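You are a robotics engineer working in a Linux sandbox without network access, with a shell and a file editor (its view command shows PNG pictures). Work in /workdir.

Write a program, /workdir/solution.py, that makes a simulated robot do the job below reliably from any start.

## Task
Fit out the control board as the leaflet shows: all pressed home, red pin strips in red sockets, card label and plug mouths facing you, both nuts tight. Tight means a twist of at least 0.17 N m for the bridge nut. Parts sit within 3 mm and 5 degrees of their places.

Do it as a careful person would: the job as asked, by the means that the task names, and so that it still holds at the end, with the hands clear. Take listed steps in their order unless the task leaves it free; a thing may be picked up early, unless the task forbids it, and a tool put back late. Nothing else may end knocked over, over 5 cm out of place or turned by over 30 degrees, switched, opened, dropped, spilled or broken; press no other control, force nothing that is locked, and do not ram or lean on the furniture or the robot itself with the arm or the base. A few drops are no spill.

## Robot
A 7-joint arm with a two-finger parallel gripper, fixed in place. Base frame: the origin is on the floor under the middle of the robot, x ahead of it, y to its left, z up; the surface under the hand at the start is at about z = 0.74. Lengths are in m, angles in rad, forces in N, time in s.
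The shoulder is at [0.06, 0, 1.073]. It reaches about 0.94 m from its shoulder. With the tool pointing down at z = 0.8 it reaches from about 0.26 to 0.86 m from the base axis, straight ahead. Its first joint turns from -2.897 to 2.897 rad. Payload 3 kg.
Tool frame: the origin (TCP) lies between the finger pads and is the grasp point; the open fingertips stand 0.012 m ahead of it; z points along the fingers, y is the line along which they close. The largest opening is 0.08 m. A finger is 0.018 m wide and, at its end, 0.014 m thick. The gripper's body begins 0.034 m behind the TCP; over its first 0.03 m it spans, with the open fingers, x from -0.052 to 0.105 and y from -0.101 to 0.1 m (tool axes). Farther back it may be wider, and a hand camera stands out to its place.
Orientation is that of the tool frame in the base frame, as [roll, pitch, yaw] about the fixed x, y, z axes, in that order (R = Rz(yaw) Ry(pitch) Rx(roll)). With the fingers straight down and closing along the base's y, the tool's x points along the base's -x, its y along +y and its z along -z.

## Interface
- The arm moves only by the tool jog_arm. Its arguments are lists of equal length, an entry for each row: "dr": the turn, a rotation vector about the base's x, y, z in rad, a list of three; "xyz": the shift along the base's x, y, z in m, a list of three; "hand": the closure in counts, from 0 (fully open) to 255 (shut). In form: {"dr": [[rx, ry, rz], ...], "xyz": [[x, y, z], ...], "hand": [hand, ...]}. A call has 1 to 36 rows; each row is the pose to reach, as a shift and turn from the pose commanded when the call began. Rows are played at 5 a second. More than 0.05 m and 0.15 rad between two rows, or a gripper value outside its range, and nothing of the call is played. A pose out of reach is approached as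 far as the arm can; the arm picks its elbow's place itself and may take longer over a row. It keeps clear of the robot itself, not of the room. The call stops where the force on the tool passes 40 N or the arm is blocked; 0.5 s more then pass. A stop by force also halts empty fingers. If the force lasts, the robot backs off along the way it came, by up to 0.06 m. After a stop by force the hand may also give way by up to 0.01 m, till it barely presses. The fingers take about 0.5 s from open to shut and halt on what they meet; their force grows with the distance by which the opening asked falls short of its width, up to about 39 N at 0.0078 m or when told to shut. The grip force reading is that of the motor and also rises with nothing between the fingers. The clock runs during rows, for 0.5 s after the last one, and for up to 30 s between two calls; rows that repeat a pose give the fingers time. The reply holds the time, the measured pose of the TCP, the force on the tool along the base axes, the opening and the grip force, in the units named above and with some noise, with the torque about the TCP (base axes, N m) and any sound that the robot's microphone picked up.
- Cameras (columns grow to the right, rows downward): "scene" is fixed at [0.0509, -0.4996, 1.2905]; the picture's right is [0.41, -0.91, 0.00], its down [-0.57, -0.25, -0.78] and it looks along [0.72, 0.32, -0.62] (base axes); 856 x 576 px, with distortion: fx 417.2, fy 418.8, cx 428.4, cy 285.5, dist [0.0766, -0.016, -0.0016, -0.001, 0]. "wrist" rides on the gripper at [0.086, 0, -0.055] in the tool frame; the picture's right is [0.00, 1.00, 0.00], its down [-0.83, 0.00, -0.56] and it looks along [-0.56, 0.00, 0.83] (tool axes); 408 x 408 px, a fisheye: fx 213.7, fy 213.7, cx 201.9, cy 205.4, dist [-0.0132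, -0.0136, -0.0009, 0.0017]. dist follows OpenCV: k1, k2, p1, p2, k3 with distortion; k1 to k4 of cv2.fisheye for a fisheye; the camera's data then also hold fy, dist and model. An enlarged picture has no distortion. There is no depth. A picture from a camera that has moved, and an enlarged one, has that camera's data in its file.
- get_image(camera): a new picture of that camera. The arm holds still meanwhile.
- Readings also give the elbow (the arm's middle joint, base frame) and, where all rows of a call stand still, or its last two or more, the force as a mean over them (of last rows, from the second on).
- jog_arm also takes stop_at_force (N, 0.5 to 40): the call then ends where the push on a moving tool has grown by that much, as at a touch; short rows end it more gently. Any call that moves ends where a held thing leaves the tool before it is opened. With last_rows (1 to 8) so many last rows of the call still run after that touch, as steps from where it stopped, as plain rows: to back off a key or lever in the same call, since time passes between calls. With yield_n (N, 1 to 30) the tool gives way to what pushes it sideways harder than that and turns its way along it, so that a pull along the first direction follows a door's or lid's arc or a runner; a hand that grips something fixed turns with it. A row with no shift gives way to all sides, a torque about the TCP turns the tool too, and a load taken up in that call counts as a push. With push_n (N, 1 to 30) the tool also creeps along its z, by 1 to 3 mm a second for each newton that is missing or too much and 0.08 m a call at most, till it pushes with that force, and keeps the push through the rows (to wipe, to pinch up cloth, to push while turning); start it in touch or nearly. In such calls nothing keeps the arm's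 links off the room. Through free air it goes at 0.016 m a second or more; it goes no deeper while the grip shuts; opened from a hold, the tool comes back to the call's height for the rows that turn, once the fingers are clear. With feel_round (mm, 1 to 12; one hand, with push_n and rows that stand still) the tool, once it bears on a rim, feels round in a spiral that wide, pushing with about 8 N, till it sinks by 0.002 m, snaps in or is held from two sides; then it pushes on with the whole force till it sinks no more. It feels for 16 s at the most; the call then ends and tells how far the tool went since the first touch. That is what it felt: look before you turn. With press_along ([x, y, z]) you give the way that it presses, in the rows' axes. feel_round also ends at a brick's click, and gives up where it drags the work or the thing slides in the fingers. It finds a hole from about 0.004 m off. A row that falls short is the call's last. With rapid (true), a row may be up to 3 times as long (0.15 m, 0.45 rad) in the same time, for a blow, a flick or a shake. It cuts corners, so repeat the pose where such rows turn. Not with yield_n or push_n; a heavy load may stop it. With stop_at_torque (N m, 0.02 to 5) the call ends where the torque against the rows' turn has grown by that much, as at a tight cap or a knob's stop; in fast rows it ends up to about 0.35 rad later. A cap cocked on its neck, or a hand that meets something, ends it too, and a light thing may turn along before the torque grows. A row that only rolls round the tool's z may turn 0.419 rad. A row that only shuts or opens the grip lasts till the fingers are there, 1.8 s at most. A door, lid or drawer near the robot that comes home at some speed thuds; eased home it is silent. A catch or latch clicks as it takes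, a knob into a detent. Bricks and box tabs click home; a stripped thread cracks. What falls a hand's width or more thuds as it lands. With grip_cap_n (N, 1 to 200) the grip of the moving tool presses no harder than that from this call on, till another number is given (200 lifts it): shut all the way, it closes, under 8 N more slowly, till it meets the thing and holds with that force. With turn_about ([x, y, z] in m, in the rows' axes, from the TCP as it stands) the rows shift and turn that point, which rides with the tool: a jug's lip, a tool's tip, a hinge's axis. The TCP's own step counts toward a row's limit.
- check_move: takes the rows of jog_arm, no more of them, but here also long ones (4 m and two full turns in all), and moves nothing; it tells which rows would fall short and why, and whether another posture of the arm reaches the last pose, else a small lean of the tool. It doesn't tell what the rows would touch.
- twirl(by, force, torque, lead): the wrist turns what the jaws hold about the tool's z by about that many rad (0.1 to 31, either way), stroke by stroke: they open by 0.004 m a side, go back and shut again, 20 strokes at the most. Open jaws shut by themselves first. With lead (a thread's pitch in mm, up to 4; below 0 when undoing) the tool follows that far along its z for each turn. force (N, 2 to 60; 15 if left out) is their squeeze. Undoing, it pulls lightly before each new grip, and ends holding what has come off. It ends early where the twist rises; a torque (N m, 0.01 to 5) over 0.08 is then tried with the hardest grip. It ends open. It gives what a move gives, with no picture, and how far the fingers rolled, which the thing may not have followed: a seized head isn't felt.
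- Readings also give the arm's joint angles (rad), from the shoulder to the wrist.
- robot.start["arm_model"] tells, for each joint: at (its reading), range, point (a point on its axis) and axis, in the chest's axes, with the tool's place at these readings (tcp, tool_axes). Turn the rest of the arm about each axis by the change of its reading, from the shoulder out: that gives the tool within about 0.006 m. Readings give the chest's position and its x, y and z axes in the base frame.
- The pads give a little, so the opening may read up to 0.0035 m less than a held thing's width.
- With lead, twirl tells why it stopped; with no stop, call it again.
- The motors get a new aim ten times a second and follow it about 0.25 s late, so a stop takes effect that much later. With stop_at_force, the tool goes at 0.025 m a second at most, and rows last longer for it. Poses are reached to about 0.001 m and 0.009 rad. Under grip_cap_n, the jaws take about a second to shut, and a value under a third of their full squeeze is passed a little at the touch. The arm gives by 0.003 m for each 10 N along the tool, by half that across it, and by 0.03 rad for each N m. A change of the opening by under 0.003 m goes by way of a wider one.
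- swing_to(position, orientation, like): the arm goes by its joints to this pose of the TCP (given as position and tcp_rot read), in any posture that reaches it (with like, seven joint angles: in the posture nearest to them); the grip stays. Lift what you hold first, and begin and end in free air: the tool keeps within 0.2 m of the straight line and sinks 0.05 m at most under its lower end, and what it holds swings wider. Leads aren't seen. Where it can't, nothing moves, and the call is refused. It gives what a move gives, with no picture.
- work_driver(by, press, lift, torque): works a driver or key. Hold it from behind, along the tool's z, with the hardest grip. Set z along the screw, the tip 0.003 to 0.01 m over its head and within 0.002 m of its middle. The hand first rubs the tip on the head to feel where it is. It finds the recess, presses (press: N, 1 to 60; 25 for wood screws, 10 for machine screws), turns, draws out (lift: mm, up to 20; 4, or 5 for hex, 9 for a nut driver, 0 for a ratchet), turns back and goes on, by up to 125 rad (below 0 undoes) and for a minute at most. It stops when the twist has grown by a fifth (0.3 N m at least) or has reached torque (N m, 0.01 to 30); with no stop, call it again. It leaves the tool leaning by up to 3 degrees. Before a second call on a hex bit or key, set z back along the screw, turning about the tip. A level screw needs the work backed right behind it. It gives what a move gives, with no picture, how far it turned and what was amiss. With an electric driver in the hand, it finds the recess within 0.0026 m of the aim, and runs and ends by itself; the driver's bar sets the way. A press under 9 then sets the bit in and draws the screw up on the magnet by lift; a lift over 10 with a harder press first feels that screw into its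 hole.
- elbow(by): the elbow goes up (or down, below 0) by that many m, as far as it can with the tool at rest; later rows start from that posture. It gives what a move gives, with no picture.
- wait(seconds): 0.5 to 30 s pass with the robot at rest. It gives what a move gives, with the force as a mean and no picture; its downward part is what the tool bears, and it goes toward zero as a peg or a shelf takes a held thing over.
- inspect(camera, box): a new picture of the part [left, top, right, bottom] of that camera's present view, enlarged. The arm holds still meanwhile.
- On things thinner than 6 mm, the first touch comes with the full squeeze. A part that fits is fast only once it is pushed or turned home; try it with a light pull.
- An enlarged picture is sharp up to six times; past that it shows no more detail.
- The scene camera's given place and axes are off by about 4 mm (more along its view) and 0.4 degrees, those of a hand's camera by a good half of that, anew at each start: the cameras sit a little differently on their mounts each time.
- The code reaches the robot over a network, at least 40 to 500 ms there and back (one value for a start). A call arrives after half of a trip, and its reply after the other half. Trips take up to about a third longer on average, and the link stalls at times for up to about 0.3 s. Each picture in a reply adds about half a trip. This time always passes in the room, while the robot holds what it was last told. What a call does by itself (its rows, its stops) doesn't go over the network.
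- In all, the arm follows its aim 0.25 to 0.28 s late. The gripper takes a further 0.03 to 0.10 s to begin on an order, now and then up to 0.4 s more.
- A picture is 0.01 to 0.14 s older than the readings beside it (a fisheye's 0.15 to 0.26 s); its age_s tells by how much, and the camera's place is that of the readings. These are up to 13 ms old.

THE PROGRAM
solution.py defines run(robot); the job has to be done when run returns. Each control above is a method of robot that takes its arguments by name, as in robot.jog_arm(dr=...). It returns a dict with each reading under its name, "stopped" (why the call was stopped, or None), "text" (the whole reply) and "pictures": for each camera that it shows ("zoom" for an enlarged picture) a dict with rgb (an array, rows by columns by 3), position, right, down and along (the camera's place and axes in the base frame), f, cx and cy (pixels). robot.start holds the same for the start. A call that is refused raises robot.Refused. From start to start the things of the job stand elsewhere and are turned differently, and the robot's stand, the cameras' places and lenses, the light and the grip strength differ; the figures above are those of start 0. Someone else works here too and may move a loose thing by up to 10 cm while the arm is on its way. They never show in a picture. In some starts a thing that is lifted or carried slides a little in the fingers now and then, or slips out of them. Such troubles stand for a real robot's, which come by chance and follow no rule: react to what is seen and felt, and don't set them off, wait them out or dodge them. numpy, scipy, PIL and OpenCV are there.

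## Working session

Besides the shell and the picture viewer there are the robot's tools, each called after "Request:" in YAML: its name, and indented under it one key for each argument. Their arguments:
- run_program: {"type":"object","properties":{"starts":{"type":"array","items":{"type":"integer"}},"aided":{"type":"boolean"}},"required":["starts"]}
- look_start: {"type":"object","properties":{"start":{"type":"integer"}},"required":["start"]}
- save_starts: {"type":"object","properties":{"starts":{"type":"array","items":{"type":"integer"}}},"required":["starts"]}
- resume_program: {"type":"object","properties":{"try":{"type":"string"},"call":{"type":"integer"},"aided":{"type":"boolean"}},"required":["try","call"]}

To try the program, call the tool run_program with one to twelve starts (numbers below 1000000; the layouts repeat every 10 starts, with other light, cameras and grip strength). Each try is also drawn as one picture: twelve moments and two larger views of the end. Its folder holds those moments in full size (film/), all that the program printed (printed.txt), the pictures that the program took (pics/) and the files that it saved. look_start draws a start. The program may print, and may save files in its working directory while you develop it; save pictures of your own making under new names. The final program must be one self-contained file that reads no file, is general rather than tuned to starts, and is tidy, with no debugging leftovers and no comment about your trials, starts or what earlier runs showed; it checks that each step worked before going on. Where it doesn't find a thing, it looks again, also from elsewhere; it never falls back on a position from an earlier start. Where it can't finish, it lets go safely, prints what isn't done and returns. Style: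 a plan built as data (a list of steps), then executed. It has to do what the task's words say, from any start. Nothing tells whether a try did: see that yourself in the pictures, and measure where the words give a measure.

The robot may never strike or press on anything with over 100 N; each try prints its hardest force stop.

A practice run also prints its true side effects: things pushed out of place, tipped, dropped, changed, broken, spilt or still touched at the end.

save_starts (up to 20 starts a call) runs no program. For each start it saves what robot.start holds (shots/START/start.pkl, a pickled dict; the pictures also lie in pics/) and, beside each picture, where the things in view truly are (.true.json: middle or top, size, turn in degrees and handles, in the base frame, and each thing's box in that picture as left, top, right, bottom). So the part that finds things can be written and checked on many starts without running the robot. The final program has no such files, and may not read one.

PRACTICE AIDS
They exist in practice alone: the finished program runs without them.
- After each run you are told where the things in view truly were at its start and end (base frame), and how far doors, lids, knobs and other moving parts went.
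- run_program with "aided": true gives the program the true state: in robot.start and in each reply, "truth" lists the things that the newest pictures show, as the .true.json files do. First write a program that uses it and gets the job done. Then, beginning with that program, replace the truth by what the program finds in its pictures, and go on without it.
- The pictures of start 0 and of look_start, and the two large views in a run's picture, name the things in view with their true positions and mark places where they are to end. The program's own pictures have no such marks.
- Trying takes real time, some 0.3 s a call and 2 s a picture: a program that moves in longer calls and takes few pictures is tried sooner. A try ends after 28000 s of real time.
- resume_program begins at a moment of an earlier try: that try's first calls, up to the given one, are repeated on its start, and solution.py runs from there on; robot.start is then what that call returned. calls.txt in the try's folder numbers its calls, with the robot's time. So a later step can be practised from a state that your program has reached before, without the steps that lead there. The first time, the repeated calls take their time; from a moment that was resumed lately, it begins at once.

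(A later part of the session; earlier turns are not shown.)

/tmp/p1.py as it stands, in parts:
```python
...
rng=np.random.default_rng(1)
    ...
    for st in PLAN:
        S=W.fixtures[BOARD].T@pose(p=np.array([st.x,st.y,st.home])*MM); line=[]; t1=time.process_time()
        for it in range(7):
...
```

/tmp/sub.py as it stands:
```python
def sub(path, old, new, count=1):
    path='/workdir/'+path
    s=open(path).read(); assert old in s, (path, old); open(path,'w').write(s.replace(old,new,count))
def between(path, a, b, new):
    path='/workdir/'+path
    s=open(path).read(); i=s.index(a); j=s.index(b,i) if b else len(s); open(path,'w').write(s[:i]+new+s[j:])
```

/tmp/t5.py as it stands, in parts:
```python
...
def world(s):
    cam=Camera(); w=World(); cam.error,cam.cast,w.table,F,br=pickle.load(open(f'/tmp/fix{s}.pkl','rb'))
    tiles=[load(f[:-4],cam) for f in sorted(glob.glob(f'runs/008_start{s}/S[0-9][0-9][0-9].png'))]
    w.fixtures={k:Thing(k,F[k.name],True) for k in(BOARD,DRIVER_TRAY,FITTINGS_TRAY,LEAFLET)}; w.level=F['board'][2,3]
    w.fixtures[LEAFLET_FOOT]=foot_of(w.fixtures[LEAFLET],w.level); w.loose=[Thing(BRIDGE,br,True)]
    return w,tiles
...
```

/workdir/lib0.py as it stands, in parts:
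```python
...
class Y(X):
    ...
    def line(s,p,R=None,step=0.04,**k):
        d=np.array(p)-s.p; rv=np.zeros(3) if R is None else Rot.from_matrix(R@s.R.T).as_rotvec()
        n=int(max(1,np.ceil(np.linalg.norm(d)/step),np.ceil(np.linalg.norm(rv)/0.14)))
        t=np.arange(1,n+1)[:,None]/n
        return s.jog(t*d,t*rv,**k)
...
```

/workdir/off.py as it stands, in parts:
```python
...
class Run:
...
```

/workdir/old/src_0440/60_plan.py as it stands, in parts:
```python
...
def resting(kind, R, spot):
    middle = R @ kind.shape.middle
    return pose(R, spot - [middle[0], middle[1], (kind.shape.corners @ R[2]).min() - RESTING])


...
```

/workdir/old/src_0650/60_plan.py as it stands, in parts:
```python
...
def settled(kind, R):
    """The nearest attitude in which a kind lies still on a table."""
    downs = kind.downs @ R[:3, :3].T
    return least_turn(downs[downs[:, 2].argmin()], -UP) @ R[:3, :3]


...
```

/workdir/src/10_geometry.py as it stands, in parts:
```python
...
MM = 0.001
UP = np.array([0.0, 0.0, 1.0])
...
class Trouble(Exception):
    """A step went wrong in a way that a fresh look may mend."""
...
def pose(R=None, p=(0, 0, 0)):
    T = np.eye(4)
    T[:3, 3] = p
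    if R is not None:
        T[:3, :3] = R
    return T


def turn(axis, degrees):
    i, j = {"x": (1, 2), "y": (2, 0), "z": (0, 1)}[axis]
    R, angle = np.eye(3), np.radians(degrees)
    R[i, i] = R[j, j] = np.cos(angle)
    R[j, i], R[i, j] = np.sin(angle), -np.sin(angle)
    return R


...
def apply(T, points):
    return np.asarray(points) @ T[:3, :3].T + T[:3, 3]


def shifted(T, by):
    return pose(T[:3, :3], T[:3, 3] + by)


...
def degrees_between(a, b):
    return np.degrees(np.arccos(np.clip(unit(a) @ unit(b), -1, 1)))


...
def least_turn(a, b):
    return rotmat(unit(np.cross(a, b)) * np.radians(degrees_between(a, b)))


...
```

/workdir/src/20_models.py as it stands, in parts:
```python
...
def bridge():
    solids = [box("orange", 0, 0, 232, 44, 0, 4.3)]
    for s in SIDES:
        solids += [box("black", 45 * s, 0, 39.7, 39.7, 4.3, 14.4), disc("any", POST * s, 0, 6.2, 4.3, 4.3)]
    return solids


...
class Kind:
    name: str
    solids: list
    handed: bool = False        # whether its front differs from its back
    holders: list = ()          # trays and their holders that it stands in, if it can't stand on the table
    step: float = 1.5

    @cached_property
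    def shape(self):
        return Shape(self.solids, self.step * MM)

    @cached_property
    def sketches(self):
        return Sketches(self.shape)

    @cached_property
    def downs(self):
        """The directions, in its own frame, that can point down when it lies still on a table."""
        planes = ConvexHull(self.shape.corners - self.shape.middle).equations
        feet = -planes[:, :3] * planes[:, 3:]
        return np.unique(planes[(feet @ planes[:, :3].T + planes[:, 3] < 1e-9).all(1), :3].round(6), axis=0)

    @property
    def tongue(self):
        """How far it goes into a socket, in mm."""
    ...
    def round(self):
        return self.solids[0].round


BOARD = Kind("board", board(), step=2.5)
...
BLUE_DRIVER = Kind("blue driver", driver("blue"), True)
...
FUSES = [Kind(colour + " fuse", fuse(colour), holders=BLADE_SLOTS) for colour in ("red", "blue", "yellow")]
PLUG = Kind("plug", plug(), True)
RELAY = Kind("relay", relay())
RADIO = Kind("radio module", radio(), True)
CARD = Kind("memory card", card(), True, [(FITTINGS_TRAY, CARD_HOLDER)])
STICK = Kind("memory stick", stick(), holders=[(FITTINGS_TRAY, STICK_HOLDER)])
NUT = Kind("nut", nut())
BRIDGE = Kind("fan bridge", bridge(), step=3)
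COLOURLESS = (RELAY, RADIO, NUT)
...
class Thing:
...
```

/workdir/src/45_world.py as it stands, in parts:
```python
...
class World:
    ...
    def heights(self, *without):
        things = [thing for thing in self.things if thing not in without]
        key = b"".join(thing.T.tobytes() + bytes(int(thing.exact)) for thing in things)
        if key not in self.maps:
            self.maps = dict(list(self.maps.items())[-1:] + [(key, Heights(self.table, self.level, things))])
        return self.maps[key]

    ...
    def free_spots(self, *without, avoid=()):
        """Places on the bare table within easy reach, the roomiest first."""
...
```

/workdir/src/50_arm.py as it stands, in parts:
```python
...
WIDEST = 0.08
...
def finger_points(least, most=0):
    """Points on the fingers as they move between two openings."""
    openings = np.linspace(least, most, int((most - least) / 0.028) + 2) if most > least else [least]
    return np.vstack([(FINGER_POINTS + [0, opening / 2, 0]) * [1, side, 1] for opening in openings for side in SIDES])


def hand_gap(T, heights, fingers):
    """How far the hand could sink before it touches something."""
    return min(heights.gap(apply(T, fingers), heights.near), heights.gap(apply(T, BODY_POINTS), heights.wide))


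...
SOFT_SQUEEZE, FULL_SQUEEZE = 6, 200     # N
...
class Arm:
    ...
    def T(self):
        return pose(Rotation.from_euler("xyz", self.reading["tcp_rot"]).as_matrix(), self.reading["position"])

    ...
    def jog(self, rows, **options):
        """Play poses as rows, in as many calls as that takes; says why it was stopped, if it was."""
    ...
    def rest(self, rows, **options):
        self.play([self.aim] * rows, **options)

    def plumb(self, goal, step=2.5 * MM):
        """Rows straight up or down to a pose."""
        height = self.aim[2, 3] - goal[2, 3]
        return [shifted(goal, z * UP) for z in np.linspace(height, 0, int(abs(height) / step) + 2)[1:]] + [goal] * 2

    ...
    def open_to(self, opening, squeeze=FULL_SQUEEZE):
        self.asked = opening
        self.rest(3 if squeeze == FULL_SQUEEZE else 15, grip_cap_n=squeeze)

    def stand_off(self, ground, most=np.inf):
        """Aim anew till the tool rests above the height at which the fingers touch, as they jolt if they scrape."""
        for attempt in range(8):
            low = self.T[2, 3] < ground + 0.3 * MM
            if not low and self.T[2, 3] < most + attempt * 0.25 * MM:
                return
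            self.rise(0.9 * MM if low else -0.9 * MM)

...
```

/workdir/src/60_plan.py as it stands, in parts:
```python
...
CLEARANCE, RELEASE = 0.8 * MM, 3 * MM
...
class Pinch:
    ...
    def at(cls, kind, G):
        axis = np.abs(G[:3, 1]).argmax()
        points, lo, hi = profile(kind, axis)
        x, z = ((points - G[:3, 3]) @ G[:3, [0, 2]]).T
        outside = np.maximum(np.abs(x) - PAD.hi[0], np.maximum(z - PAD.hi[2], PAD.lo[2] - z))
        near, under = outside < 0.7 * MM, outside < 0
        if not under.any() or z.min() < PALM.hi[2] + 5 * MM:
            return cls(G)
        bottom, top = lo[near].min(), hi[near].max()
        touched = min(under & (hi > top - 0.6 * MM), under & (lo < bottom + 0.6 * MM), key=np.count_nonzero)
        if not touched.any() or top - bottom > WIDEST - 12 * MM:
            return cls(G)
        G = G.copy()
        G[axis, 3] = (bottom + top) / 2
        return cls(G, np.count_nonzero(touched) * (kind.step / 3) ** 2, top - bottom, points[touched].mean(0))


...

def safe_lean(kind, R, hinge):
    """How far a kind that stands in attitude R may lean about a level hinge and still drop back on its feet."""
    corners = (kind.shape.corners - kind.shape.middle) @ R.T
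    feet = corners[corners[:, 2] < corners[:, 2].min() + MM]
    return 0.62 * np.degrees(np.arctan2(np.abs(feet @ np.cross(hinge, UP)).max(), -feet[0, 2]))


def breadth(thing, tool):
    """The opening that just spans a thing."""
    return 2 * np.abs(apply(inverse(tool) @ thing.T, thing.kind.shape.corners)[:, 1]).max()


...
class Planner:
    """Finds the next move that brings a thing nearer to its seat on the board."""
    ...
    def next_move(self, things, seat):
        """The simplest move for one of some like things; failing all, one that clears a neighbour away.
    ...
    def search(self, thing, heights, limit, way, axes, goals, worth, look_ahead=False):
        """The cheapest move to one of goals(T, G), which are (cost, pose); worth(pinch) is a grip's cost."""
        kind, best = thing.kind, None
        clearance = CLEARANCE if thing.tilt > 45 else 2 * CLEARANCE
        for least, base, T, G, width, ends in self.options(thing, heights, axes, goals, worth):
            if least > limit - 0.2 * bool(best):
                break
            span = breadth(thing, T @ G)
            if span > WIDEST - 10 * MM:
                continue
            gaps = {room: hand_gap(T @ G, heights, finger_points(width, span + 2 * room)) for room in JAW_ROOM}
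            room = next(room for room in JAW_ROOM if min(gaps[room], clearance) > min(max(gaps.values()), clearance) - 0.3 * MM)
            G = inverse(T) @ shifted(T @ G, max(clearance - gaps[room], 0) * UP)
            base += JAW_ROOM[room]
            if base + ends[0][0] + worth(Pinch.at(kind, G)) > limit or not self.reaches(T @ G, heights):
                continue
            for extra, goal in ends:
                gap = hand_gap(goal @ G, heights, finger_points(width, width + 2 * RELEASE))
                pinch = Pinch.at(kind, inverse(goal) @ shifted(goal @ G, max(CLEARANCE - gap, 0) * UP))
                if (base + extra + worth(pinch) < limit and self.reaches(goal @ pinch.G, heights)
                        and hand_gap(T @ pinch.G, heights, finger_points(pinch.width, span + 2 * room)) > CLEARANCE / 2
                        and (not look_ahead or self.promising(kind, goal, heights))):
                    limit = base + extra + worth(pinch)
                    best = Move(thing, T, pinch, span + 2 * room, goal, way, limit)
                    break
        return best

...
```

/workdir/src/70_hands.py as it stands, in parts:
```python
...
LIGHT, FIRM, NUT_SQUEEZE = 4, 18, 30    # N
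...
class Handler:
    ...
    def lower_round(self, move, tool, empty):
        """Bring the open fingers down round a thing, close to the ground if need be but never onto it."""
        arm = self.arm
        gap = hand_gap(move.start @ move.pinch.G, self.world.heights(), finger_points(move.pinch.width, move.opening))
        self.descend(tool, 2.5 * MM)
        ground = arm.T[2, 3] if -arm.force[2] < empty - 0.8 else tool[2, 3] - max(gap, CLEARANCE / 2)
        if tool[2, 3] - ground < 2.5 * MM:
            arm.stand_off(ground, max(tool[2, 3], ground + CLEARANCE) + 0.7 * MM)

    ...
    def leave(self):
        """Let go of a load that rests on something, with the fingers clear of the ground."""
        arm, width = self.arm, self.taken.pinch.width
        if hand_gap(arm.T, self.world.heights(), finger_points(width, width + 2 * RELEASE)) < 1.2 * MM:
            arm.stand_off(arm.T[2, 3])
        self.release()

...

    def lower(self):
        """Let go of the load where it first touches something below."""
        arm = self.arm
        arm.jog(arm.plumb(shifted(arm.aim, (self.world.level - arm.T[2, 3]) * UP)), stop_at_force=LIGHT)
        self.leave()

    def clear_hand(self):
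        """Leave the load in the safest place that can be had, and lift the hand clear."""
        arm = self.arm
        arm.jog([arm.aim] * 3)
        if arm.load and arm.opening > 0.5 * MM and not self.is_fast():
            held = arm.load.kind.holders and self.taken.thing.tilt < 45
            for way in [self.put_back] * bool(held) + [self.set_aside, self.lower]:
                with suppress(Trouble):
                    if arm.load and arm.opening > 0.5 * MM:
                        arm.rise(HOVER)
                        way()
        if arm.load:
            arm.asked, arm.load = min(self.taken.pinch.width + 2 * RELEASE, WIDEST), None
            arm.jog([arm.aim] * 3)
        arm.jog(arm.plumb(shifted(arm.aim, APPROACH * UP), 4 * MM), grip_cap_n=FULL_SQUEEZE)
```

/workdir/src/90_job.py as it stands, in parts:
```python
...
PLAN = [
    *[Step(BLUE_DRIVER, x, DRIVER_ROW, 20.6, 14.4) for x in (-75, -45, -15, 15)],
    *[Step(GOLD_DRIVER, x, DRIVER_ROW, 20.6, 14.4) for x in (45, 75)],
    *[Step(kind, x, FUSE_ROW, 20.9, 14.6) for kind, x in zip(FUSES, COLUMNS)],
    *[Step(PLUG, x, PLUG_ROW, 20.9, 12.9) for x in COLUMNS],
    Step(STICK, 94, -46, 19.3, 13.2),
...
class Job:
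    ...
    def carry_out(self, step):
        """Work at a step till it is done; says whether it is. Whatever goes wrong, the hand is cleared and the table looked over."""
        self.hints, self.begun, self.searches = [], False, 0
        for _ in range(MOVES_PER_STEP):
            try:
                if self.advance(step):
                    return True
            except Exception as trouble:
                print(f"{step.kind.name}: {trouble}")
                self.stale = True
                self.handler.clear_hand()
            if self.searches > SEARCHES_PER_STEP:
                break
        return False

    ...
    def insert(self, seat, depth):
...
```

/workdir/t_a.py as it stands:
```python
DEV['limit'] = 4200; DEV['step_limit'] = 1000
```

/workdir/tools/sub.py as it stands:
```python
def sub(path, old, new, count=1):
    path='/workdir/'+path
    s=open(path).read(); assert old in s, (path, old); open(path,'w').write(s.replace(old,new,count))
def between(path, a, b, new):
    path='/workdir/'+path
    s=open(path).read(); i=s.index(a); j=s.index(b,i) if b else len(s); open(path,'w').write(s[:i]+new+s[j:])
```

```bash
cd /workdir; grep -n "open_to\|\.asked\|stand_off" src/*.py mock.py off.py t_*.py | cut -c1-190; cat src/55_look.py
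```

```text
src/50_arm.py:118:        self.asked = self.opening               # the opening that the hand is told to keep
src/50_arm.py:157:                    hand=[int(round(255 * np.clip(1 - self.asked / WIDEST, 0, 1)))] * count, **options)
src/50_arm.py:186:    def open_to(self, opening, squeeze=FULL_SQUEEZE):
src/50_arm.py:187:        self.asked = opening
src/50_arm.py:190:    def stand_off(self, ground, most=np.inf):
src/50_arm.py:214:        points = [finger_points(self.opening, self.asked)[::5], BODY_POINTS]
src/55_look.py:84:        arm.asked = 0
src/55_look.py:91:        arm.asked = WIDEST
src/55_look.py:146:        self.arm.asked = WIDEST
src/70_hands.py:31:        arm.asked = move.opening
src/70_hands.py:65:            arm.stand_off(ground, max(tool[2, 3], ground + CLEARANCE) + 0.7 * MM)
src/70_hands.py:70:        arm.open_to(0, squeeze)
src/70_hands.py:74:            arm.open_to(move.opening)
src/70_hands.py:104:            arm.open_to(move.opening)
src/70_hands.py:126:        self.arm.open_to(self.taken.pinch.width + 2 * RELEASE)
src/70_hands.py:134:            arm.stand_off(arm.T[2, 3])
src/70_hands.py:220:        arm.asked = opening
src/70_hands.py:250:            arm.asked, arm.load = arm.opening, None
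src/70_hands.py:286:            arm.asked, arm.load = min(self.taken.pinch.width + 2 * RELEASE, WIDEST), None
off.py:44:    a=Arm.__new__(Arm); a.robot=Fake(); a.world=r.world; a.reading=r.snap['reading']; a.chain=r.chain; a.camera=r.cam; a.asked=.08; a.load=None; return a
t_c.py:18:        arm.heed(arm.robot.twirl(by=25, force=NUT_SQUEEZE, torque=NUT_TORQUE, lead=1)); arm.asked, arm.load = arm.opening, None
t_c.py:26:        arm.open_to(0); arm.push(1, 5, yield_n=1); out = []; y0 = nutyaw()
t_c.py:35:        arm.open_to(36 * MM)
t_jam.py:13:    arm.asked = wide
t_jam.py:19:                arm.jog(arm.plumb(G), stop_at_force=4); arm.open_to(0); note('closed')
t_jam.py:24:                arm.jog(arm.plumb(shifted(G, -16 * MM * UP)), stop_at_force=4); note('down'); arm.rise(1.5 * MM); arm.open_to(0); note('closed')
t_jam.py:36:            arm.jog(arm.plumb(shifted(arm.aim, -0.010 * UP)), stop_at_force=2); arm.open_to(wide)
t_touch.py:6:        arm, W = self.arm, self.world; arm.asked = 0


# ---------------------------------------------------------------- looking round

KIT = [BLUE_DRIVER] * 4 + [GOLD_DRIVER] * 2 + FUSES + [PLUG] * 3 + [STICK, CARD, RADIO, RELAY, NUT, NUT]
SURVEY_HEIGHT, TILE = 0.36, 0.23
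CALIBRATION_STOPS = [  # the hand's yaw and pitch; the azimuth, slant and length of the line of sight
    (0, 0, 50, 36, 0.25), (0, 0, -50, 36, 0.25), (0, 25, 0, 15, 0.16), (0, 0, 0, 44, 0.19),
    (90, 0, 45, 32, 0.22), (160, 20, 160, 15, 0.25), (-90, 0, -45, 32, 0.22)]


@dataclass(eq=False)
class Place:
    """A point that is to be seen closely from several sides."""
    point: np.ndarray
    views: list = field(default_factory=list)
    wanted: int = 2
    radius: float = 32 * MM
    side: np.ndarray = None     # the side that further views are to show, if that matters

    def unread(self, kind, T):
        """Whether this is a card on edge whose label, which tells its top from its foot, shows in no view yet."""
        facing = -T[:3, 1]
        return kind is CARD and abs(facing[2]) < 0.5 and all(unit(view.eye - self.point) @ facing < 0.25 for view in self.views)


def merged(points, reach=19 * MM):
    """One point for each huddle of points."""
    huddles = []
    for point in points:
        near = next((huddle for huddle in huddles if norm((np.mean(huddle, 0) - point)[:2]) < reach), None)
        if near is None:
            huddles.append([point])
        else:
            near.append(point)
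    return [np.mean(huddle, 0) for huddle in huddles]


class Lookout:
    """Keeps the world in step with what the wrist camera shows."""

    def __init__(self, arm):
        self.arm, self.world, self.camera = arm, arm.world, arm.camera
        self.surveys, self.calibrated = 0, False

    def missing(self):
        kinds = KIT + [BRIDGE]
        for thing in self.world.loose + self.world.fitted:
            kinds.remove(thing.kind)
        return kinds

    def aimed(self, R, point, azimuth, slant, distance):
        """The tool's pose for a line of sight that falls on a point, slanting from the vertical toward an azimuth."""
        sight = np.sin(np.radians(slant)) * bearing(azimuth) - np.cos(np.radians(slant)) * UP
        return pose(R, point - distance * sight - R @ self.camera.mount[:3, 3])

    def roomy(self, T):
        heights = self.world.heights()
        return heights.gap(apply(T, self.arm.outline()), heights.far) > 10 * MM and self.arm.chain.reaches(T, heights)

    def sweep(self):
        """Wide views and enlarged tiles of the whole table, each time from somewhat elsewhere."""
        offset = np.array([(0, 0), (0.07, 0.07), (0.03, -0.07)][self.surveys % 3])
        self.surveys += 1
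        wide, tiles, side = [], [], np.sign(self.arm.T[1, 3] + 1e-9)
        for x, rows, way in ((0.40, (0.39, 0.62), side), (0.62, (0.85,), -side)):
            for y in way * TILE * np.array([2, 0, -2]):
                stop = offset + (x, 0.9 * y)
                stops = [pose(downward(0), (*(stop * min(0.745 / norm(stop), 1) * (1, share)), self.world.level + SURVEY_HEIGHT))
                         for share in (1, 0.9, 0.8, 0.7, 0.6)]
                self.arm.travel(next(filter(self.roomy, stops), stops[-1]))
                wide.append(self.arm.wide_view())
                tiles += [self.arm.close_view(np.array([row, y + k * TILE / 2, self.world.level]), 0.56 * TILE)
                          for row in rows for k in SIDES]
        return wide, tiles

    def feel_level(self, tiles):
        """Learn the table's height by a light touch where it is bare."""
        arm, world = self.arm, self.world
        avoid = [point for view in tiles for point, _ in strays(view, world.things, world.table, world.level)]
        spot = next(world.free_spots(avoid=avoid), None)
        if spot is None:
            raise Trouble("no bare spot on the table")
        arm.asked = 0
        arm.travel(pose(downward(0), spot + (FINGERTIP + 12 * MM) * UP))
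        if not arm.jog(arm.plumb(shifted(arm.aim, -25 * MM * UP), MM), stop_at_force=3):
            raise Trouble("the table isn't where it seems to be")
        arm.play(arm.plumb(shifted(arm.aim, -2 * MM * UP), 0.7 * MM))
        world.level = arm.T[2, 3] - FINGERTIP
        arm.rise(0.05)
        arm.asked = WIDEST

    def calibrate(self):
        """Learn the camera's mounting errors from views of the board from all round."""
        board, views = self.world.fixtures[BOARD], []
        board.T[2, 3] = self.world.level
        for yaw, pitch, azimuth, slant, distance in CALIBRATION_STOPS:
            stops = (self.aimed(downward(yaw, pitch), board.T[:3, 3], azimuth, slant, distance + more) for more in (0, 0.05, 0.1))
            stop = next(filter(self.roomy, stops), None)
            if stop is not None:
                self.arm.travel(stop)
                views += [self.arm.close_view(apply(board.T, [0.055 * k, 0, 0.015]), 0.045) for k in SIDES]
        for spreads in (2 * ROUGH, 1.4 * ROUGH, ROUGH, FINE):
            board.T = fit_camera(self.camera, BOARD.shape, board.T, views, spreads)
        self.calibrated = board.exact = match(BOARD.shape, board.T, views).edges > 0.7
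        if not board.exact:
            raise Trouble("the camera's views of the board don't agree")

    @staticmethod
    def has_moved(fixture, T, tiles):
        """Whether a fixture is rather at a new pose than at its old one."""
        shape = fixture.kind.shape
        if norm(apply(T, shape.corners) - apply(fixture.T, shape.corners)).max() < 2.5 * MM:
            return False
        return match(shape, T, tiles).score > match(shape, fit(shape, fixture.T, tiles, FINE[:3], ON_TABLE), tiles).score

    def refit_fixtures(self, wide, tiles):
        """Find the board, trays and leaflet, or follow them where they are still about in place."""
        world = self.world
        plan = colour_plan(wide + tiles, world.level + 10 * MM)
        if not self.calibrated:
            world.table = table_outline(plan)
        for kind, seen in find_fixtures(plan, world.table, wide, tiles, world.level).items():
            known = world.fixtures.get(kind)
            if not seen and not known:
                raise Trouble(f"the {kind.name} isn't in sight")
            if seen and (not known or self.has_moved(known, seen.T, tiles)):
                world.place(kind, seen.T)
        world.place(LEAFLET_FOOT, foot_of(world.fixtures[LEAFLET], world.level).T)
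        if not self.calibrated:
            self.feel_level(tiles)
            self.calibrate()
            for view in wide + tiles:
                view.correct()
        elif not world.fixtures[BOARD].exact:
            world.place(BOARD, fit(BOARD.shape, world.fixtures[BOARD].T, tiles, ROUGH, ON_TABLE))
            self.examine(world.fixtures[BOARD])
        for kind in (DRIVER_TRAY, FITTINGS_TRAY, LEAFLET):
            T = world.fixtures[kind].T
            T = shifted(T, (world.level + 7 * MM * (kind is LEAFLET) - T[2, 3]) * UP)
            world.place(kind, fit(kind.shape, T, tiles, ROUGH, ON_TABLE), exact=True)

    def survey(self, hints=()):
        """Look over the whole table, closely at the hinted points, and bring the list of loose things up to date."""
        world = self.world
        self.arm.asked = WIDEST
        wide, tiles = self.sweep()
        if not world.fixtures:
            self.camera.cast = colour_cast(tiles)
        self.refit_fixtures(wide, tiles)
        world.loose = [thing for thing in world.loose if self.still_there(thing, tiles)]
        if BRIDGE in self.missing():
            found = find_bridge(tiles, world.things, world.level)
            if found:
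                world.loose.append(Thing(BRIDGE, found.T))
        tried = []
        while set(self.missing()) - {BRIDGE}:
            points = [point for view in tiles for point, _ in strays(view, world.things, world.table, world.level)]
            points = [np.r_[point[:2], world.floor(point) + 9 * MM] for point in points]
            points = [apply(T, kind.shape.middle - depth * UP) for kind in (CARD, STICK) if kind in self.missing()
                      for T, depth in world.holders(kind)] + [*hints, *points]
            points = merged([point for point in points if all(norm((point - other)[:2]) > 10 * MM for other in tried)])
            if not points:
                break
            tried += points
            places = [Place(point) for point in points]
            self.take_stock(places)
            tiles += [view for place in places for view in place.views]
        for tray_thing in (world.fixtures[DRIVER_TRAY], world.fixtures[FITTINGS_TRAY]):
            tray_thing.T = fit(tray_thing.kind.shape, tray_thing.T, tiles, FINE[:3], ON_TABLE)

    def still_there(self, thing, tiles):
        showing = [view for view in tiles if view.inside(thing.middle)]
        matches = [match(thing.kind.shape, thing.T, [view], self.world.screens(thing.middle, thing)) for view in showing]
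        return any(m.edges > 0.3 and m.colour > 0.5 for m in matches)

    def serves(self, T, place, heights):
        """Whether the camera would see a place well from there, and from a new side."""
        eye = T @ self.camera.mount
        sight = place.point - eye[:3, 3]
        if not (0.15 < norm(sight) < 0.3 and 20 < degrees_between(sight, -UP) < 50):
            return False
        if degrees_between(sight, eye[:3, 2]) > 38 or (sight @ T[:3, 2]) < -sight @ T[:3, 0]:
            return False
        if any(degrees_between(sight, place.point - view.eye) < 36 for view in place.views):
            return False
        if place.side is not None and unit(sight) @ place.side > -0.3:
            return False
        return heights.gap(place.point - np.outer(np.arange(12, 150, 3) * MM, unit(sight))) > 4 * MM

    def vantage(self, place, places, heights):
        """A pose from which to see a place and as many of the others as may be, and the places that it serves."""
        here = self.arm.T
        for pitch, distance in ((0, 0.215), (-20, 0.24), (-35, 0.28), (20, 0.26)):
            stops = []
            for yaw in (yaw_of(here), 0, 60, -60, 120, -120, 180):
                for aside, slant in itertools.product((-60, -35, 0, 35, 60), (28, 40, 48)):
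                    T = self.aimed(downward(yaw, pitch), place.point, yaw + aside, slant, distance)
                    if self.serves(T, place, heights):
                        served = [other for other in places if self.serves(T, other, heights)]
                        effort = 3 * norm((T - here)[:3, 3]) + degrees_apart(T, here) / 45 + abs(wrapped(yaw)) / 200
                        stops.append((effort - len(served) + abs(slant - 42) / 20, T, served))
            for _, T, served in sorted(stops, key=lambda stop: stop[0]):
                if self.roomy(T):
                    return T, served
        return None, []

    def look_at(self, places, *without):
        """Give each place its close views, sharing the stops."""
        heights = self.world.heights(*without)
        while places := [place for place in places if len(place.views) < place.wanted]:
            first = min(places, key=lambda place: norm(place.point - self.arm.T[:3, 3]))
            stop, served = self.vantage(first, places, heights)
            if stop is None:
                first.wanted = len(first.views)
                continue
            self.arm.travel(stop)
            for place in served:
                place.views.append(self.arm.close_view(place.point, place.radius))

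    def examine(self, thing):
        """Fix the pose of the bridge or the board by close views of both its ends."""
        shape = thing.kind.shape
        places = [Place(apply(thing.T, [0.075 * side, 0, 0.012]), radius=0.05) for side in SIDES]
        self.look_at(places, thing)
        views = [view for place in places for view in place.views]
        screens = [screen for place in places for screen in self.world.screens(place.point, thing)]
        give = ON_TABLE if thing.kind is BOARD else FREE
        T = polished(shape, fit(shape, thing.T, views, 1.5 * ROUGH, give, screens=screens), views, screens, give)
        if match(shape, T, views, screens).edges < 0.68:
            if thing in self.world.loose:
                self.world.loose.remove(thing)
            raise Trouble(f"the {thing.kind.name} isn't where it was")
        if thing.kind is BOARD:
            self.world.place(BOARD, T, exact=True)
        else:
            thing.T, thing.exact, thing.views = T, True, views

    def sits_right(self, thing, doubted=False):
        """Whether a thing that was just let go shows in its place; in doubt, the first view is followed by two more."""
        shape, screens = thing.kind.shape, self.world.screens(thing.middle, thing)
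        place = Place(thing.middle, radius=min(shape.radius + 12 * MM, 0.06))
        if norm(self.arm.T[:3, 3] - place.point) < 0.08:
            place.views.append(self.arm.close_view(place.point, place.radius))
        for place.wanted, give in ((1, SEATED), (3, FREE))[doubted:]:
            self.look_at([place], thing)
            loose, tight = (match(shape, fit(shape, thing.T, place.views, np.r_[ROUGH[3:], FINE], play, screens=screens),
                                  place.views, screens) for play in (give, SQUARE))
            best = tight if tight.edges > 0.8 and tight.score > 0.95 * loose.score else loose
            if best.fair and degrees_apart(best.T, thing.T) < 3 and norm(apply(best.T, shape.middle) - thing.middle) < 2 * MM:
                return True
        return False

    def take_stock(self, places):
        """Look closely at places and add what lies there to the loose things; doubtful ones get more views."""
        world, found = self.world, []
        for last in (False, False, True):
            self.look_at(places)
            doubtful = []
            for place in places:
                if len(place.views) < 2 or any(norm(thing.middle - place.point) < 12 * MM for _, thing in found):
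                    continue
                matches = world.identify(set(self.missing()) - {BRIDGE}, place.point, place.views)
                if not matches or not matches[0][1].fair:
                    continue
                kind, best = matches[0]
                place.side = -best.T[:3, 1] if place.unread(kind, best.T) else None
                if best.good and (last or place.side is None) or last and best.edges > 0.6 and best.lead > 10:
                    found.append((best, Thing(kind, world.rested(kind, best.T), True, place.views)))
                else:
                    place.point, place.wanted = apply(best.T, kind.shape.middle), len(place.views) + 1
                    doubtful.append(place)
            places = doubtful
        for _, thing in sorted(found, key=lambda item: -item[0].score / item[0].views):
            if thing.kind in self.missing() and not any(overlap(thing, other) for other in world.loose + world.fitted):
                world.loose.append(thing)
```

```bash
cd /workdir; cp -r src old/src_1520; cat off.py | cut -c1-200 | head -50; cat > /tmp/dn.py <<'E'
exec(open('/workdir/off.py').read())
def centre(k):
    v=np.array([np.prod(s.hi-s.lo)*(0.785 if s.round else 1) for s in k.solids]); return v@np.array([(s.hi+s.lo)/2 for s in k.solids])/v.sum()
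def downs(k,c):
    planes = ConvexHull(k.shape.corners - c).equations
    feet = -planes[:, :3] * planes[:, 3:]
    return np.unique(planes[(feet @ planes[:, :3].T + planes[:, 3] < 1e-9).all(1), :3].round(6), axis=0)
def show(D): return sorted({'%s%.0f'%('xy'[int(abs(d[1])>abs(d[0]))] if abs(d[2])<.9999 else 'z',degrees_between(d,-UP)) for d in D})
for k in [BLUE_DRIVER,FUSES[0],PLUG,RELAY,RADIO,CARD,STICK,NUT]:
    print(k.name,np.round(k.shape.middle*1000,1),np.round(centre(k)*1000,1),show(k.downs),show(downs(k,centre(k))))
import json,glob,collections
S=collections.defaultdict(list)
for s in range(10):
    r=Run('02[01]_start%d'%s)
    for t in r.world.loose:
        if t.tilt>20: d=t.T[2,:3]; S[t.kind.name.split()[-1]].append('%s%.0f'%('xy'[int(abs(d[1])>abs(d[0]))],t.tilt))
for k,v in S.items(): print(k,v)
E
python /tmp/dn.py
```

```text
"""offline helpers on the real modules"""
import glob,pickle,time,sys,os
for f in sorted(glob.glob('/workdir/src/[0-9]*.py'))+['/workdir/dev.py']: exec(compile(open(f).read(),f,'exec'))
DEV['offline']=True; DEV['file']=sys.stdout
def pickles(f):
    out=[]
    with open(f,'rb') as h:
        while True:
            try: out.append(pickle.load(h))
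            except EOFError: return out
class Run:
    def __init__(s,d,which=-1):
        s.dir=d if os.path.isdir(d) else glob.glob(f'/workdir/runs/{d}*')[0]
        s.raw=sum((pickles(f) for f in sorted(glob.glob(s.dir+'/views*.pkl'),key=lambda f:(len(f),f))),[]); s.snaps=pickles(s.dir+'/worlds.pkl'); s.cache={}; s.use(which)
    def use(s,which):
        w=s.snaps[which]; s.snap=w; s.cam=Camera.__new__(Camera); vars(s.cam).update(w['camera']); s.chain=Chain(w['start'])
        W=s.world=World(); W.table,W.level=w['table'],w['level']
        mk=lambda t: Thing(NAMED[t[0]],t[1],t[2],[s.view(n) for n in t[3]])
        W.fixtures={NAMED[t[0]]:mk(t) for t in w['fixtures']}; W.loose=[mk(t) for t in w['loose']]; W.fitted=[mk(t) for t in w['fitted']]
        return W
    def view(s,n):
        if n not in s.cache:
            d=dict(s.raw[n-1]); d['rgb']=cv2.imdecode(d['png'],1); v=s.cache[n]=View(d,s.cam,d['opening']); v.n=n
        return s.cache[n]
def draw(v,items=(),k=1.0,g=0.7,crop=None,size=200):
    im=(255*(v.rgb/255.)**g).astype(np.uint8); o=np.zeros(2)
    if crop is not None:
        c=v.pixels(crop[0]); h=crop[1]*v.scale(crop[0]); k=size/(2*h); o=c-h
        im=cv2.warpAffine(im,np.array([[k,0,-k*o[0]],[0,k,-k*o[1]]]),(size,size),flags=cv2.INTER_CUBIC)
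    else: im=cv2.warpAffine(im,np.array([[k,0,0],[0,k,0]],float),(int(im.shape[1]*k),int(im.shape[0]*k)),flags=cv2.INTER_CUBIC)
    for sh,T in items:
        for u in outline(sh,T,v)[1]: cv2.circle(im,tuple(np.round((u-o)*k*16).astype(int)),9,(255,0,255),-1,cv2.LINE_AA,4)
    return im[::-1,::-1].copy()
def label(im,t):
    for i,l in enumerate(str(t).split('\n')): cv2.putText(im,l,(2,11+12*i),0,.38,(0,0,0),3); cv2.putText(im,l,(2,11+12*i),0,.38,(255,255,0),1)
    return im
def tile(ims,cols,name='/tmp/a.png'):
    ims=list(ims)
    while len(ims)%cols: ims.append(ims[0]*0)
    cv2.imwrite(name,np.vstack([np.hstack(ims[i:i+cols]) for i in range(0,len(ims),cols)])[:,:,::-1])
class Fake:
    class Refused(Exception): pass
def fake_arm(r):
    a=Arm.__new__(Arm); a.robot=Fake(); a.world=r.world; a.reading=r.snap['reading']; a.chain=r.chain; a.camera=r.cam; a.asked=.08; a.load=None; return a
blue driver [ 0.  0. 11.] [ 0.   0.  12.7] ['x105', 'y97', 'z0', 'z180'] ['x105', 'y97', 'z0', 'z180']
red fuse [0.  0.  9.2] [ 0.  0. 12.] ['x87', 'y87', 'z0', 'z180'] ['x87', 'y87', 'z0', 'z180']
plug [ 0.  -0.  11.7] [-0.  -0.  13.3] ['x90', 'y88', 'y90', 'z0', 'z180'] ['x90', 'y90', 'z0', 'z180']
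relay [ 0.   0.  14.8] [ 0.   0.  18.4] ['x90', 'y90', 'z0', 'z180'] ['x90', 'y90', 'z0', 'z180']
radio module [0.  0.  8.2] [-0.  -0.  11.5] ['x124', 'x67', 'y113', 'y90', 'z0', 'z180'] ['x67', 'y113', 'z0', 'z180']
memory card [ 0.  -0.1 16. ] [ 0.  -0.  16.1] ['x90', 'y90', 'z0', 'z180'] ['x90', 'y90', 'z0', 'z180']
memory stick [ 0.   0.  19.2] [ 0.   0.  21.6] ['x90', 'y90', 'z0', 'z180'] ['x90', 'y90', 'z0', 'z180']
nut [0.  0.  6.6] [0.  0.  7.6] ['x90', 'y90', 'z0', 'z180'] ['x90', 'y90', 'z0', 'z180']
fuse ['y86', 'y89', 'y91', 'y86', 'y89', 'y97', 'y87', 'y90', 'y87', 'y88', 'y87', 'y89', 'y87', 'y89', 'y89', 'y89', 'y88', 'y89', 'y87', 'y87', 'y86', 'y86', 'y87', 'y93', 'y87', 'y89', 'y88', 'y88', 'y115', 'y91']
driver ['x106', 'y97', 'y97']
plug ['y91']
relay ['y91']
module ['y113']
```

```bash
cd /workdir; cat > /tmp/e10.py <<'E'
import sys; sys.path.insert(0,'/tmp')
from sub import *
# centre of mass
sub('src/20_models.py','''    @cached_property
    def downs(self):
        """The directions, in its own frame, that can point down when it lies still on a table."""
        planes = ConvexHull(self.shape.corners - self.shape.middle).equations
''','''    @cached_property
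    def centre(self):
        """Its centre of mass."""
        return np.average([(s.lo + s.hi) / 2 for s in self.solids], 0, [np.prod(s.hi - s.lo) for s in self.solids])

    @cached_property
    def downs(self):
        """The directions, in its own frame, that can point down when it lies still on a table."""
        planes = ConvexHull(self.shape.corners - self.centre).equations
''')
sub('src/20_models.py','''    step: float = 1.5

''','''    step: float = 1.5
    leeway: float = 0.7         # how far the pads keep from its wider parts

''')
sub('src/20_models.py','bridge(), step=3)','bridge(), step=3, leeway=2.5)')
sub('src/60_plan.py','near, under = outside < 0.7 * MM, outside < 0','near, under = outside < kind.leeway * MM, outside < 0')
between('src/60_plan.py','def safe_lean','def breadth','''def safe_lean(kind, R, hinge):
    """How far a kind that stands in attitude R may lean back about a level hinge and still drop on its feet."""
    corners = (kind.shape.corners - kind.centre) @ R.T
    feet = corners[corners[:, 2] < corners[:, 2].min() + MM]
    return 0.7 * np.degrees(np.arctan2((feet @ np.cross(UP, hinge)).max(), -feet[0, 2]))


''')
sub('src/60_plan.py','max(CLEARANCE - gap, 0) * UP))\n                if (base','max(clearance - gap, 0) * UP))\n                if (base')
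# opening and shutting
between('src/50_arm.py','    def open_to','    def stand_off','''    def shut(self, squeeze):
        self.asked = 0
        self.rest(3 if squeeze == FULL_SQUEEZE else 15, grip_cap_n=squeeze)

    def let_go(self, opening):
        """Open the hand, staying put till fingers that stick have come free."""
        self.asked, self.load = min(opening, WIDEST), None
        for _ in range(20):
            self.jog([self.aim] * 3, grip_cap_n=FULL_SQUEEZE)
            if self.opening > self.asked - 3 * MM:
                return
        raise Trouble("the fingers don't open")

''')
sub('src/70_hands.py','arm.open_to(0, squeeze)','arm.shut(squeeze)')
sub('src/70_hands.py','''            arm.open_to(move.opening)
            raise''','''            arm.let_go(move.opening)
            raise''')
sub('src/70_hands.py','''            arm.open_to(move.opening)
            arm.load = None
''','''            arm.let_go(move.opening)
''')
sub('src/70_hands.py','''        self.arm.open_to(self.taken.pinch.width + 2 * RELEASE)
        self.arm.load = None
''','''        self.arm.let_go(self.taken.pinch.width + 2 * RELEASE)
''')
sub('src/70_hands.py','''        if tool[2, 3] - ground < 2.5 * MM:
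            arm.stand_off(ground, max''','''        if move.thing.tilt < 45:
            arm.stand_off(max(ground + CLEARANCE, tool[2, 3] - 0.6 * MM))
        elif tool[2, 3] - ground < 2.5 * MM:
            arm.stand_off(ground, max''')
between('src/70_hands.py','    def lower(self):','    def clear_hand','''    def lower(self):
        """Let go of the load where it first touches something below."""
        arm = self.arm
        room = hand_gap(arm.T, self.world.heights(), finger_points(arm.opening)) - 2 * CLEARANCE
        arm.jog(arm.plumb(shifted(arm.aim, -max(room, 0) * UP)), stop_at_force=LIGHT)
        self.leave()

''')
sub('src/70_hands.py','''            arm.asked, arm.load = min(self.taken.pinch.width + 2 * RELEASE, WIDEST), None
            arm.jog([arm.aim] * 3)
''','''            with suppress(Trouble):
                arm.let_go(self.taken.pinch.width + 2 * RELEASE)
''')
E
python /tmp/e10.py; ./mk.sh t_a.py; python /tmp/undef.py; (L=0 python /tmp/p1.py 0 1 2 3 4 | grep -v MOVE > /tmp/pA.txt &  L=0 python /tmp/p1.py 5 6 7 8 9 | grep -v MOVE > /tmp/pB.txt; wait); cat /tmp/pA.txt /tmp/pB.txt | cut -c1-170 | grep -v "fuse\|red fu\|blue f\|yellow"
```

```text
built
0
   19s
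   blue d:tab[x p47>48 a51 c5.2] 0s
   gold d:tab[x p33>33 a81 c4.0] 0s
   plug:tab[x p-24>-24 a186 c2.7] 0s
   radio :tab[y p-0>0 a90 c2.5] 1s
   nut:tab[y p-0>-0 a70 c2.2] 2s
1
   39s
   blue d:tab[x p-8>-9 a115 c2.6] 0s
   gold d:tab[x p-18>-18 a92 c3.4] 1s
   gold d:tab[y p-37>54 a34 c10.8] 26s
   plug:tab[y p-28>-27 a194 c2.9] 0s
   radio :tab[y p-1>0 a90 c2.5] 0s
   nut:tab[x p0>-0 a42 c3.0] 3s
2
   16s
   blue d:tab[y p39>39 a68 c4.3] 0s
   blue d:tab[x p44>44 a26 c5.2] tab[x p55>-39 a42 c8.1] 1s
   plug:tab[y p-7>-6 a184 c2.1] 0s
   radio :NONE  0s
   relay:tab[y p1>-0 a324 c1.5] 1s
   nut:tab[x p-0>0 a70 c2.2] 1s
3
   10s
   blue d:tab[x p-0>0 a125 c2.2] 0s
   gold d:tab[x p-0>0 a125 c2.2] 1s
   plug:tab[x p-1>0 a195 c1.7] 1s
   radio :tab[y p0>-0 a90 c2.4] 0s
   nut:tab[y p-0>0 a70 c2.2] 1s
4
   18s
   blue d:tab[x p0>-0 a125 c2.2] 1s
   blue d:tab[y p-15>-15 a84 c3.0] 0s
   blue d:tab[y p-24>-24 a68 c3.8] 0s
   blue d:NONE (866.3 355.2 0.6|0.4 0.1 33.1) 4s
   plug:tab[x p-31>54 a138 c7.4] 1s
   radio :tab[y p-0>0 a90 c2.5] 0s
   relay:tab[x p-34>54 a199 c5.6] 1s
   nut:tab[y p-0>0 a70 c2.2] 1s
5
   26s
   blue d:tab[x p1>1 a32 c3.4] tab[x p-34>54 a52 c9.0] 4s
   gold d:tab[x p36>36 a80 c4.2] 1s
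   gold d:tab[y p42>42 a64 c4.5] 0s
   plug:tab[x p-0>0 a195 c1.7] 1s
   radio :tab[y p1>-0 a90 c2.4] 1s
   nut:tab[x p-0>0 a70 c2.2] 3s
   nut:tab[y p-30>-30 a65 c3.8] 1s
6
   20s
   blue d:tab[y p42>42 a1313 c6.0 skew0 side1] 9s
   plug:tab[y p0>-0 a248 c1.5] 0s
   radio :tab[y p0>0 a90 c2.7] 0s
   fan br:tab[y p8>9 a87 c3.4] 1s
   nut:tab[y p-9>-9 a58 c2.7] 1s
7
   9s
   blue d:tab[x p0>-0 a112 c2.4] 1s
   gold d:tab[x p1>-0 a115 c2.3] 0s
   plug:tab[y p0>-0 a198 c1.8] 0s
   radio :tab[y p-0>0 a90 c2.5] 0s
   nut:tab[x p-0>0 a70 c2.2] 1s
   nut:tab[x p12>12 a64 c2.8] 1s
8
   12s
   blue d:tab[x p-0>0 a125 c2.2] 0s
   blue d:tab[x p0>-0 a125 c2.3] 0s
   plug:tab[x p-19>-18 a160 c2.6] 0s
   radio :tab[y p0>-0 a90 c2.4] 0s
   nut:tab[x p-0>-0 a70 c2.2] 2s
   nut:tab[y p-5>-6 a68 c2.4] 1s
9
   46s
   blue d:tab[y p-0>-0 a110 c2.1] 0s
   plug:tab[x p-1>0 a195 c1.7] 0s
   plug:tab[x p-11>-9 a138 c2.3] 0s
   radio :tab[x p-1>-1 a28 c3.3] tab[x p53>-36 a20 c14.0] 35s
   relay:NONE  0s
   fan br:soc[y p0>-0 a56 c2.7] 0s
   nut:tab[y p0>0 a70 c2.2] 1s
```

```bash
cd /workdir; grep -n "chosen" src/*.py | cut -c1-160; grep "MOVE" runs/035_start101/log.txt | cut -c1-60,100-200
```

```text
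src/60_plan.py:146:        self.seat, self.reached, self.prospects, self.chosen = None, {}, {}, []
src/60_plan.py:151:        A tactic that was chosen three times in a row comes last.
src/60_plan.py:157:        for tactic, limit in sorted(tactics, key=lambda tactic: self.chosen[-3:] == [tactic] * 3):
src/60_plan.py:161:                    self.chosen.append((tactic, limit))
 222.9  23.4 p87 MOVE socket blue driver (395.5 245.5 0.0|0.y-92 p0 a110 w12.5 o25.4 c0.0]
 282.7  23.8 p90 MOVE socket blue driver (768.7 -10.4 0.0|0.0>y-92 p0 a110 w12.5 o25.4 c0.0]
 335.8  24.3 p93 MOVE socket blue driver (531.2 112.2 0.0|-00>y88 p-0 a110 w12.5 o25.4 c0.0]
 407.9  25.2 p97 MOVE table blue driver (828.9 297.0 0.0|-0.y-1 p-9 a115 w14.0 o30.3 c2.7]
 450.8  25.8 p100 MOVE socket blue driver (400.2 301.2 0.0|-y-92 p0 a110 w12.5 o25.4 c0.0]
 508.2  27.9 p103 MOVE table gold driver (753.9 472.0 0.0|0.8>y17 p-18 a86 w14.0 o30.3 c3.5]
 562.2  28.6 p106 MOVE socket gold driver (399.4 300.7 0.0|--0>y88 p-0 a110 w12.5 o25.4 c0.0]
 627.5  49.3 p111 MOVE table gold driver (517.8 427.6 12.5|19 p-36>y-0 p54 a40 w12.5 o25.4 c10.8]
 699.5  49.9 p114 MOVE socket gold driver (406.5 301.4 0.0|0-92 p0 a110 w12.5 o25.4 c0.0]
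 750.7  51.9 p117 MOVE table red fuse (484.5 -276.6 2.0|87.5p0>y2 p0 a49 w19.1 o29.1 c2.8]
 803.3  52.7 p120 MOVE holder red fuse (390.5 -298.3 2.0|87.0 p-33 a16 w19.1 o29.1 c8.5]
 856.2  53.4 p124 MOVE socket red fuse (652.7 410.9 6.3|-2.388 p-0 a189 w5.4 o16.2 c0.7]
 908.9  54.7 p127 MOVE holder blue fuse (717.3 -236.9 6.0|87p51>y0 p-33 a18 w19.1 o29.1 c8.6]
 963.9  55.4 p131 MOVE socket blue fuse (653.9 411.2 6.5|-0.y88 p-0 a198 w5.4 o15.4 c0.5]
1026.2  58.2 p136 MOVE drag yellow fuse (532.9 -139.4 6.0|-80>y0 p0 a0 w0.0 o0.0 c0.0]
1058.9  58.8 p139 MOVE holder yellow fuse (529.9 -169.7 6.0|5 p-30>y-180 p54 a16 w19.1 o29.1 c9.1]
1123.0  59.4 p143 MOVE socket yellow fuse (722.9 335.1 6.4|-0>y88 p-0 a189 w5.4 o15.9 c0.6]
1175.1  60.4 p146 MOVE socket plug (478.7 -6.9 0.0|0.0 0.0 10 a231 w13.1 o23.1 c0.3]
1238.5  60.8 p149 MOVE socket plug (472.4 83.3 0.0|0.0 -0.0 2 p0 a231 w13.1 o23.1 c0.3]
1298.5  61.4 p152 MOVE table plug (770.9 -73.2 0.0|0.0 0.0 3 a213 w13.1 o23.1 c2.9]
1346.5  62.0 p155 MOVE socket plug (440.9 0.1 0.0|0.0 -0.0 - p0 a231 w13.1 o23.1 c0.3]
1413.1  63.4 p158 MOVE socket memory stick (581.6 -324.3 4.6 p-0>y-92 p0 a288 w7.9 o17.9 c0.0]
1466.8  64.8 p161 MOVE socket memory card (581.2 -265.9 4.7|p0>y-92 p0 a324 w2.2 o14.0 c0.0]
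1520.3  65.9 p164 MOVE table radio module (732.5 -418.7 0.0|-0>y12 p0 a90 w14.0 o30.5 c2.5]
1564.8  66.4 p167 MOVE socket radio module (439.2 1.4 0.0|0.0>y-92 p0 a90 w14.0 o30.5 c0.0]
1628.9  67.0 p170 MOVE socket relay (790.7 -308.2 0.0|-0.0 -92 p0 a306 w16.0 o26.0 c1.8]
1695.6  73.2 p199 MOVE socket relay (795.4 -309.3 0.0|0.0 0.p-3 a306 w16.0 o26.0 c0.8]
1791.9  76.2 p207 MOVE table fan bridge (580.4 333.8 14.1|0.60 p-0 a140 w39.7 o54.0 c2.2]
1843.2  76.9 p212 MOVE socket fan bridge (440.3 0.3 -0.3|-0.y-92 p0 a140 w39.7 o54.0 c1.8]
1878.6  78.3 p215 MOVE socket nut (637.8 -138.0 4.0|-0.0 0.0p0 a35 w23.2 o32.4 c2.0]
2074.3  79.8 p222 MOVE socket nut (540.4 -375.1 0.0|-0.0 0.0 a70 w23.2 o33.2 c0.0]
```

```bash
cd /workdir; cat > /tmp/e11.py <<'E'
import sys; sys.path.insert(0,'/tmp')
from sub import *
sub('src/90_job.py','''        self.hints, self.begun, self.searches = [], False, 0
''','''        self.hints, self.begun, self.searches, self.planner.chosen = [], False, 0, []
''')
sub('src/60_plan.py','was chosen three times in a row comes last','was chosen three times in a row for one step comes last')
E
python /tmp/e11.py; sed -i 's/line=\[\]; t1=/line=[]; P.chosen=[]; t1=/' /tmp/p1.py
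cat > /tmp/p2.py <<'E'
src=open('/tmp/p1.py').read().split('for s in map')[0]; exec(src)
r=Run('02[01]_start%d'%int(sys.argv[1])); W=r.world; P=Planner(W,r.chain)
for st in [PLAN[i] for i in map(int,sys.argv[2:])]:
    k=st.kind; S=W.fixtures[BOARD].T@pose(p=np.array([st.x,st.y,st.home])*MM)
    W.loose=[t for t in W.loose if t.kind is not k]
    seen=set()
    for d in k.downs:
        tag='%s%.0f'%('xy'[int(abs(d[1])>abs(d[0]))] if abs(d[2])<.9999 else 'z',degrees_between(d,-UP))
        if tag in seen or tag=='z0': continue
        seen.add(tag); spot=list(W.free_spots())[2]
        R=turn('z',rng.uniform(0,360))@(least_turn(d,-UP) if tag!='z180' else turn('x',180))
        W.loose.append(Thing(k,resting(k,R,spot),True)); line=[]; P.chosen=[]; t1=time.process_time()
        for it in range(7):
            things=[t for t in W.loose if t.kind is k]; m=P.next_move(things,S)
            if not m: line.append('NONE'); W.loose.remove(things[0]); break
            W.loose.remove(m.thing); line.append(show(m)+'t%.0f'%degrees_between(m.goal[:3,2],UP))
            if m.way=='socket': break
            T=m.goal; R=settled(k,T)
            W.loose.append(Thing(k,T if m.way in('drag','rake') else pose(R,T[:3,3]) if m.way=='holder' else resting(k,R,np.r_[apply(T,k.shape.middle)[:2],W.level]),True))
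        else: W.loose=[t for t in W.loose if t.kind is not k]
        print(k.name,tag,*line,'%.0fs'%(time.process_time()-t1),flush=True)
E
(python /tmp/p2.py 1 0 6 9 12 | grep -v MOVE > /tmp/pA.txt & python /tmp/p2.py 1 13 14 15 17 | grep -v MOVE > /tmp/pB.txt; wait); cat /tmp/pA.txt /tmp/pB.txt | cut -c1-260
```

```text
Still running in the background as job /tmp/bash_jobs.1000/47ef63627c7f (pid 4667)./workdir/dev.py:67: UserWarning: Gimbal lock detected. Setting third angle to zero since it is not possible to uniquely determine all angles.
  log('MOVE', showmove(r))
/workdir/dev.py:67: UserWarning: Gimbal lock detected. Setting third angle to zero since it is not possible to uniquely determine all angles.
  log('MOVE', showmove(r))
```

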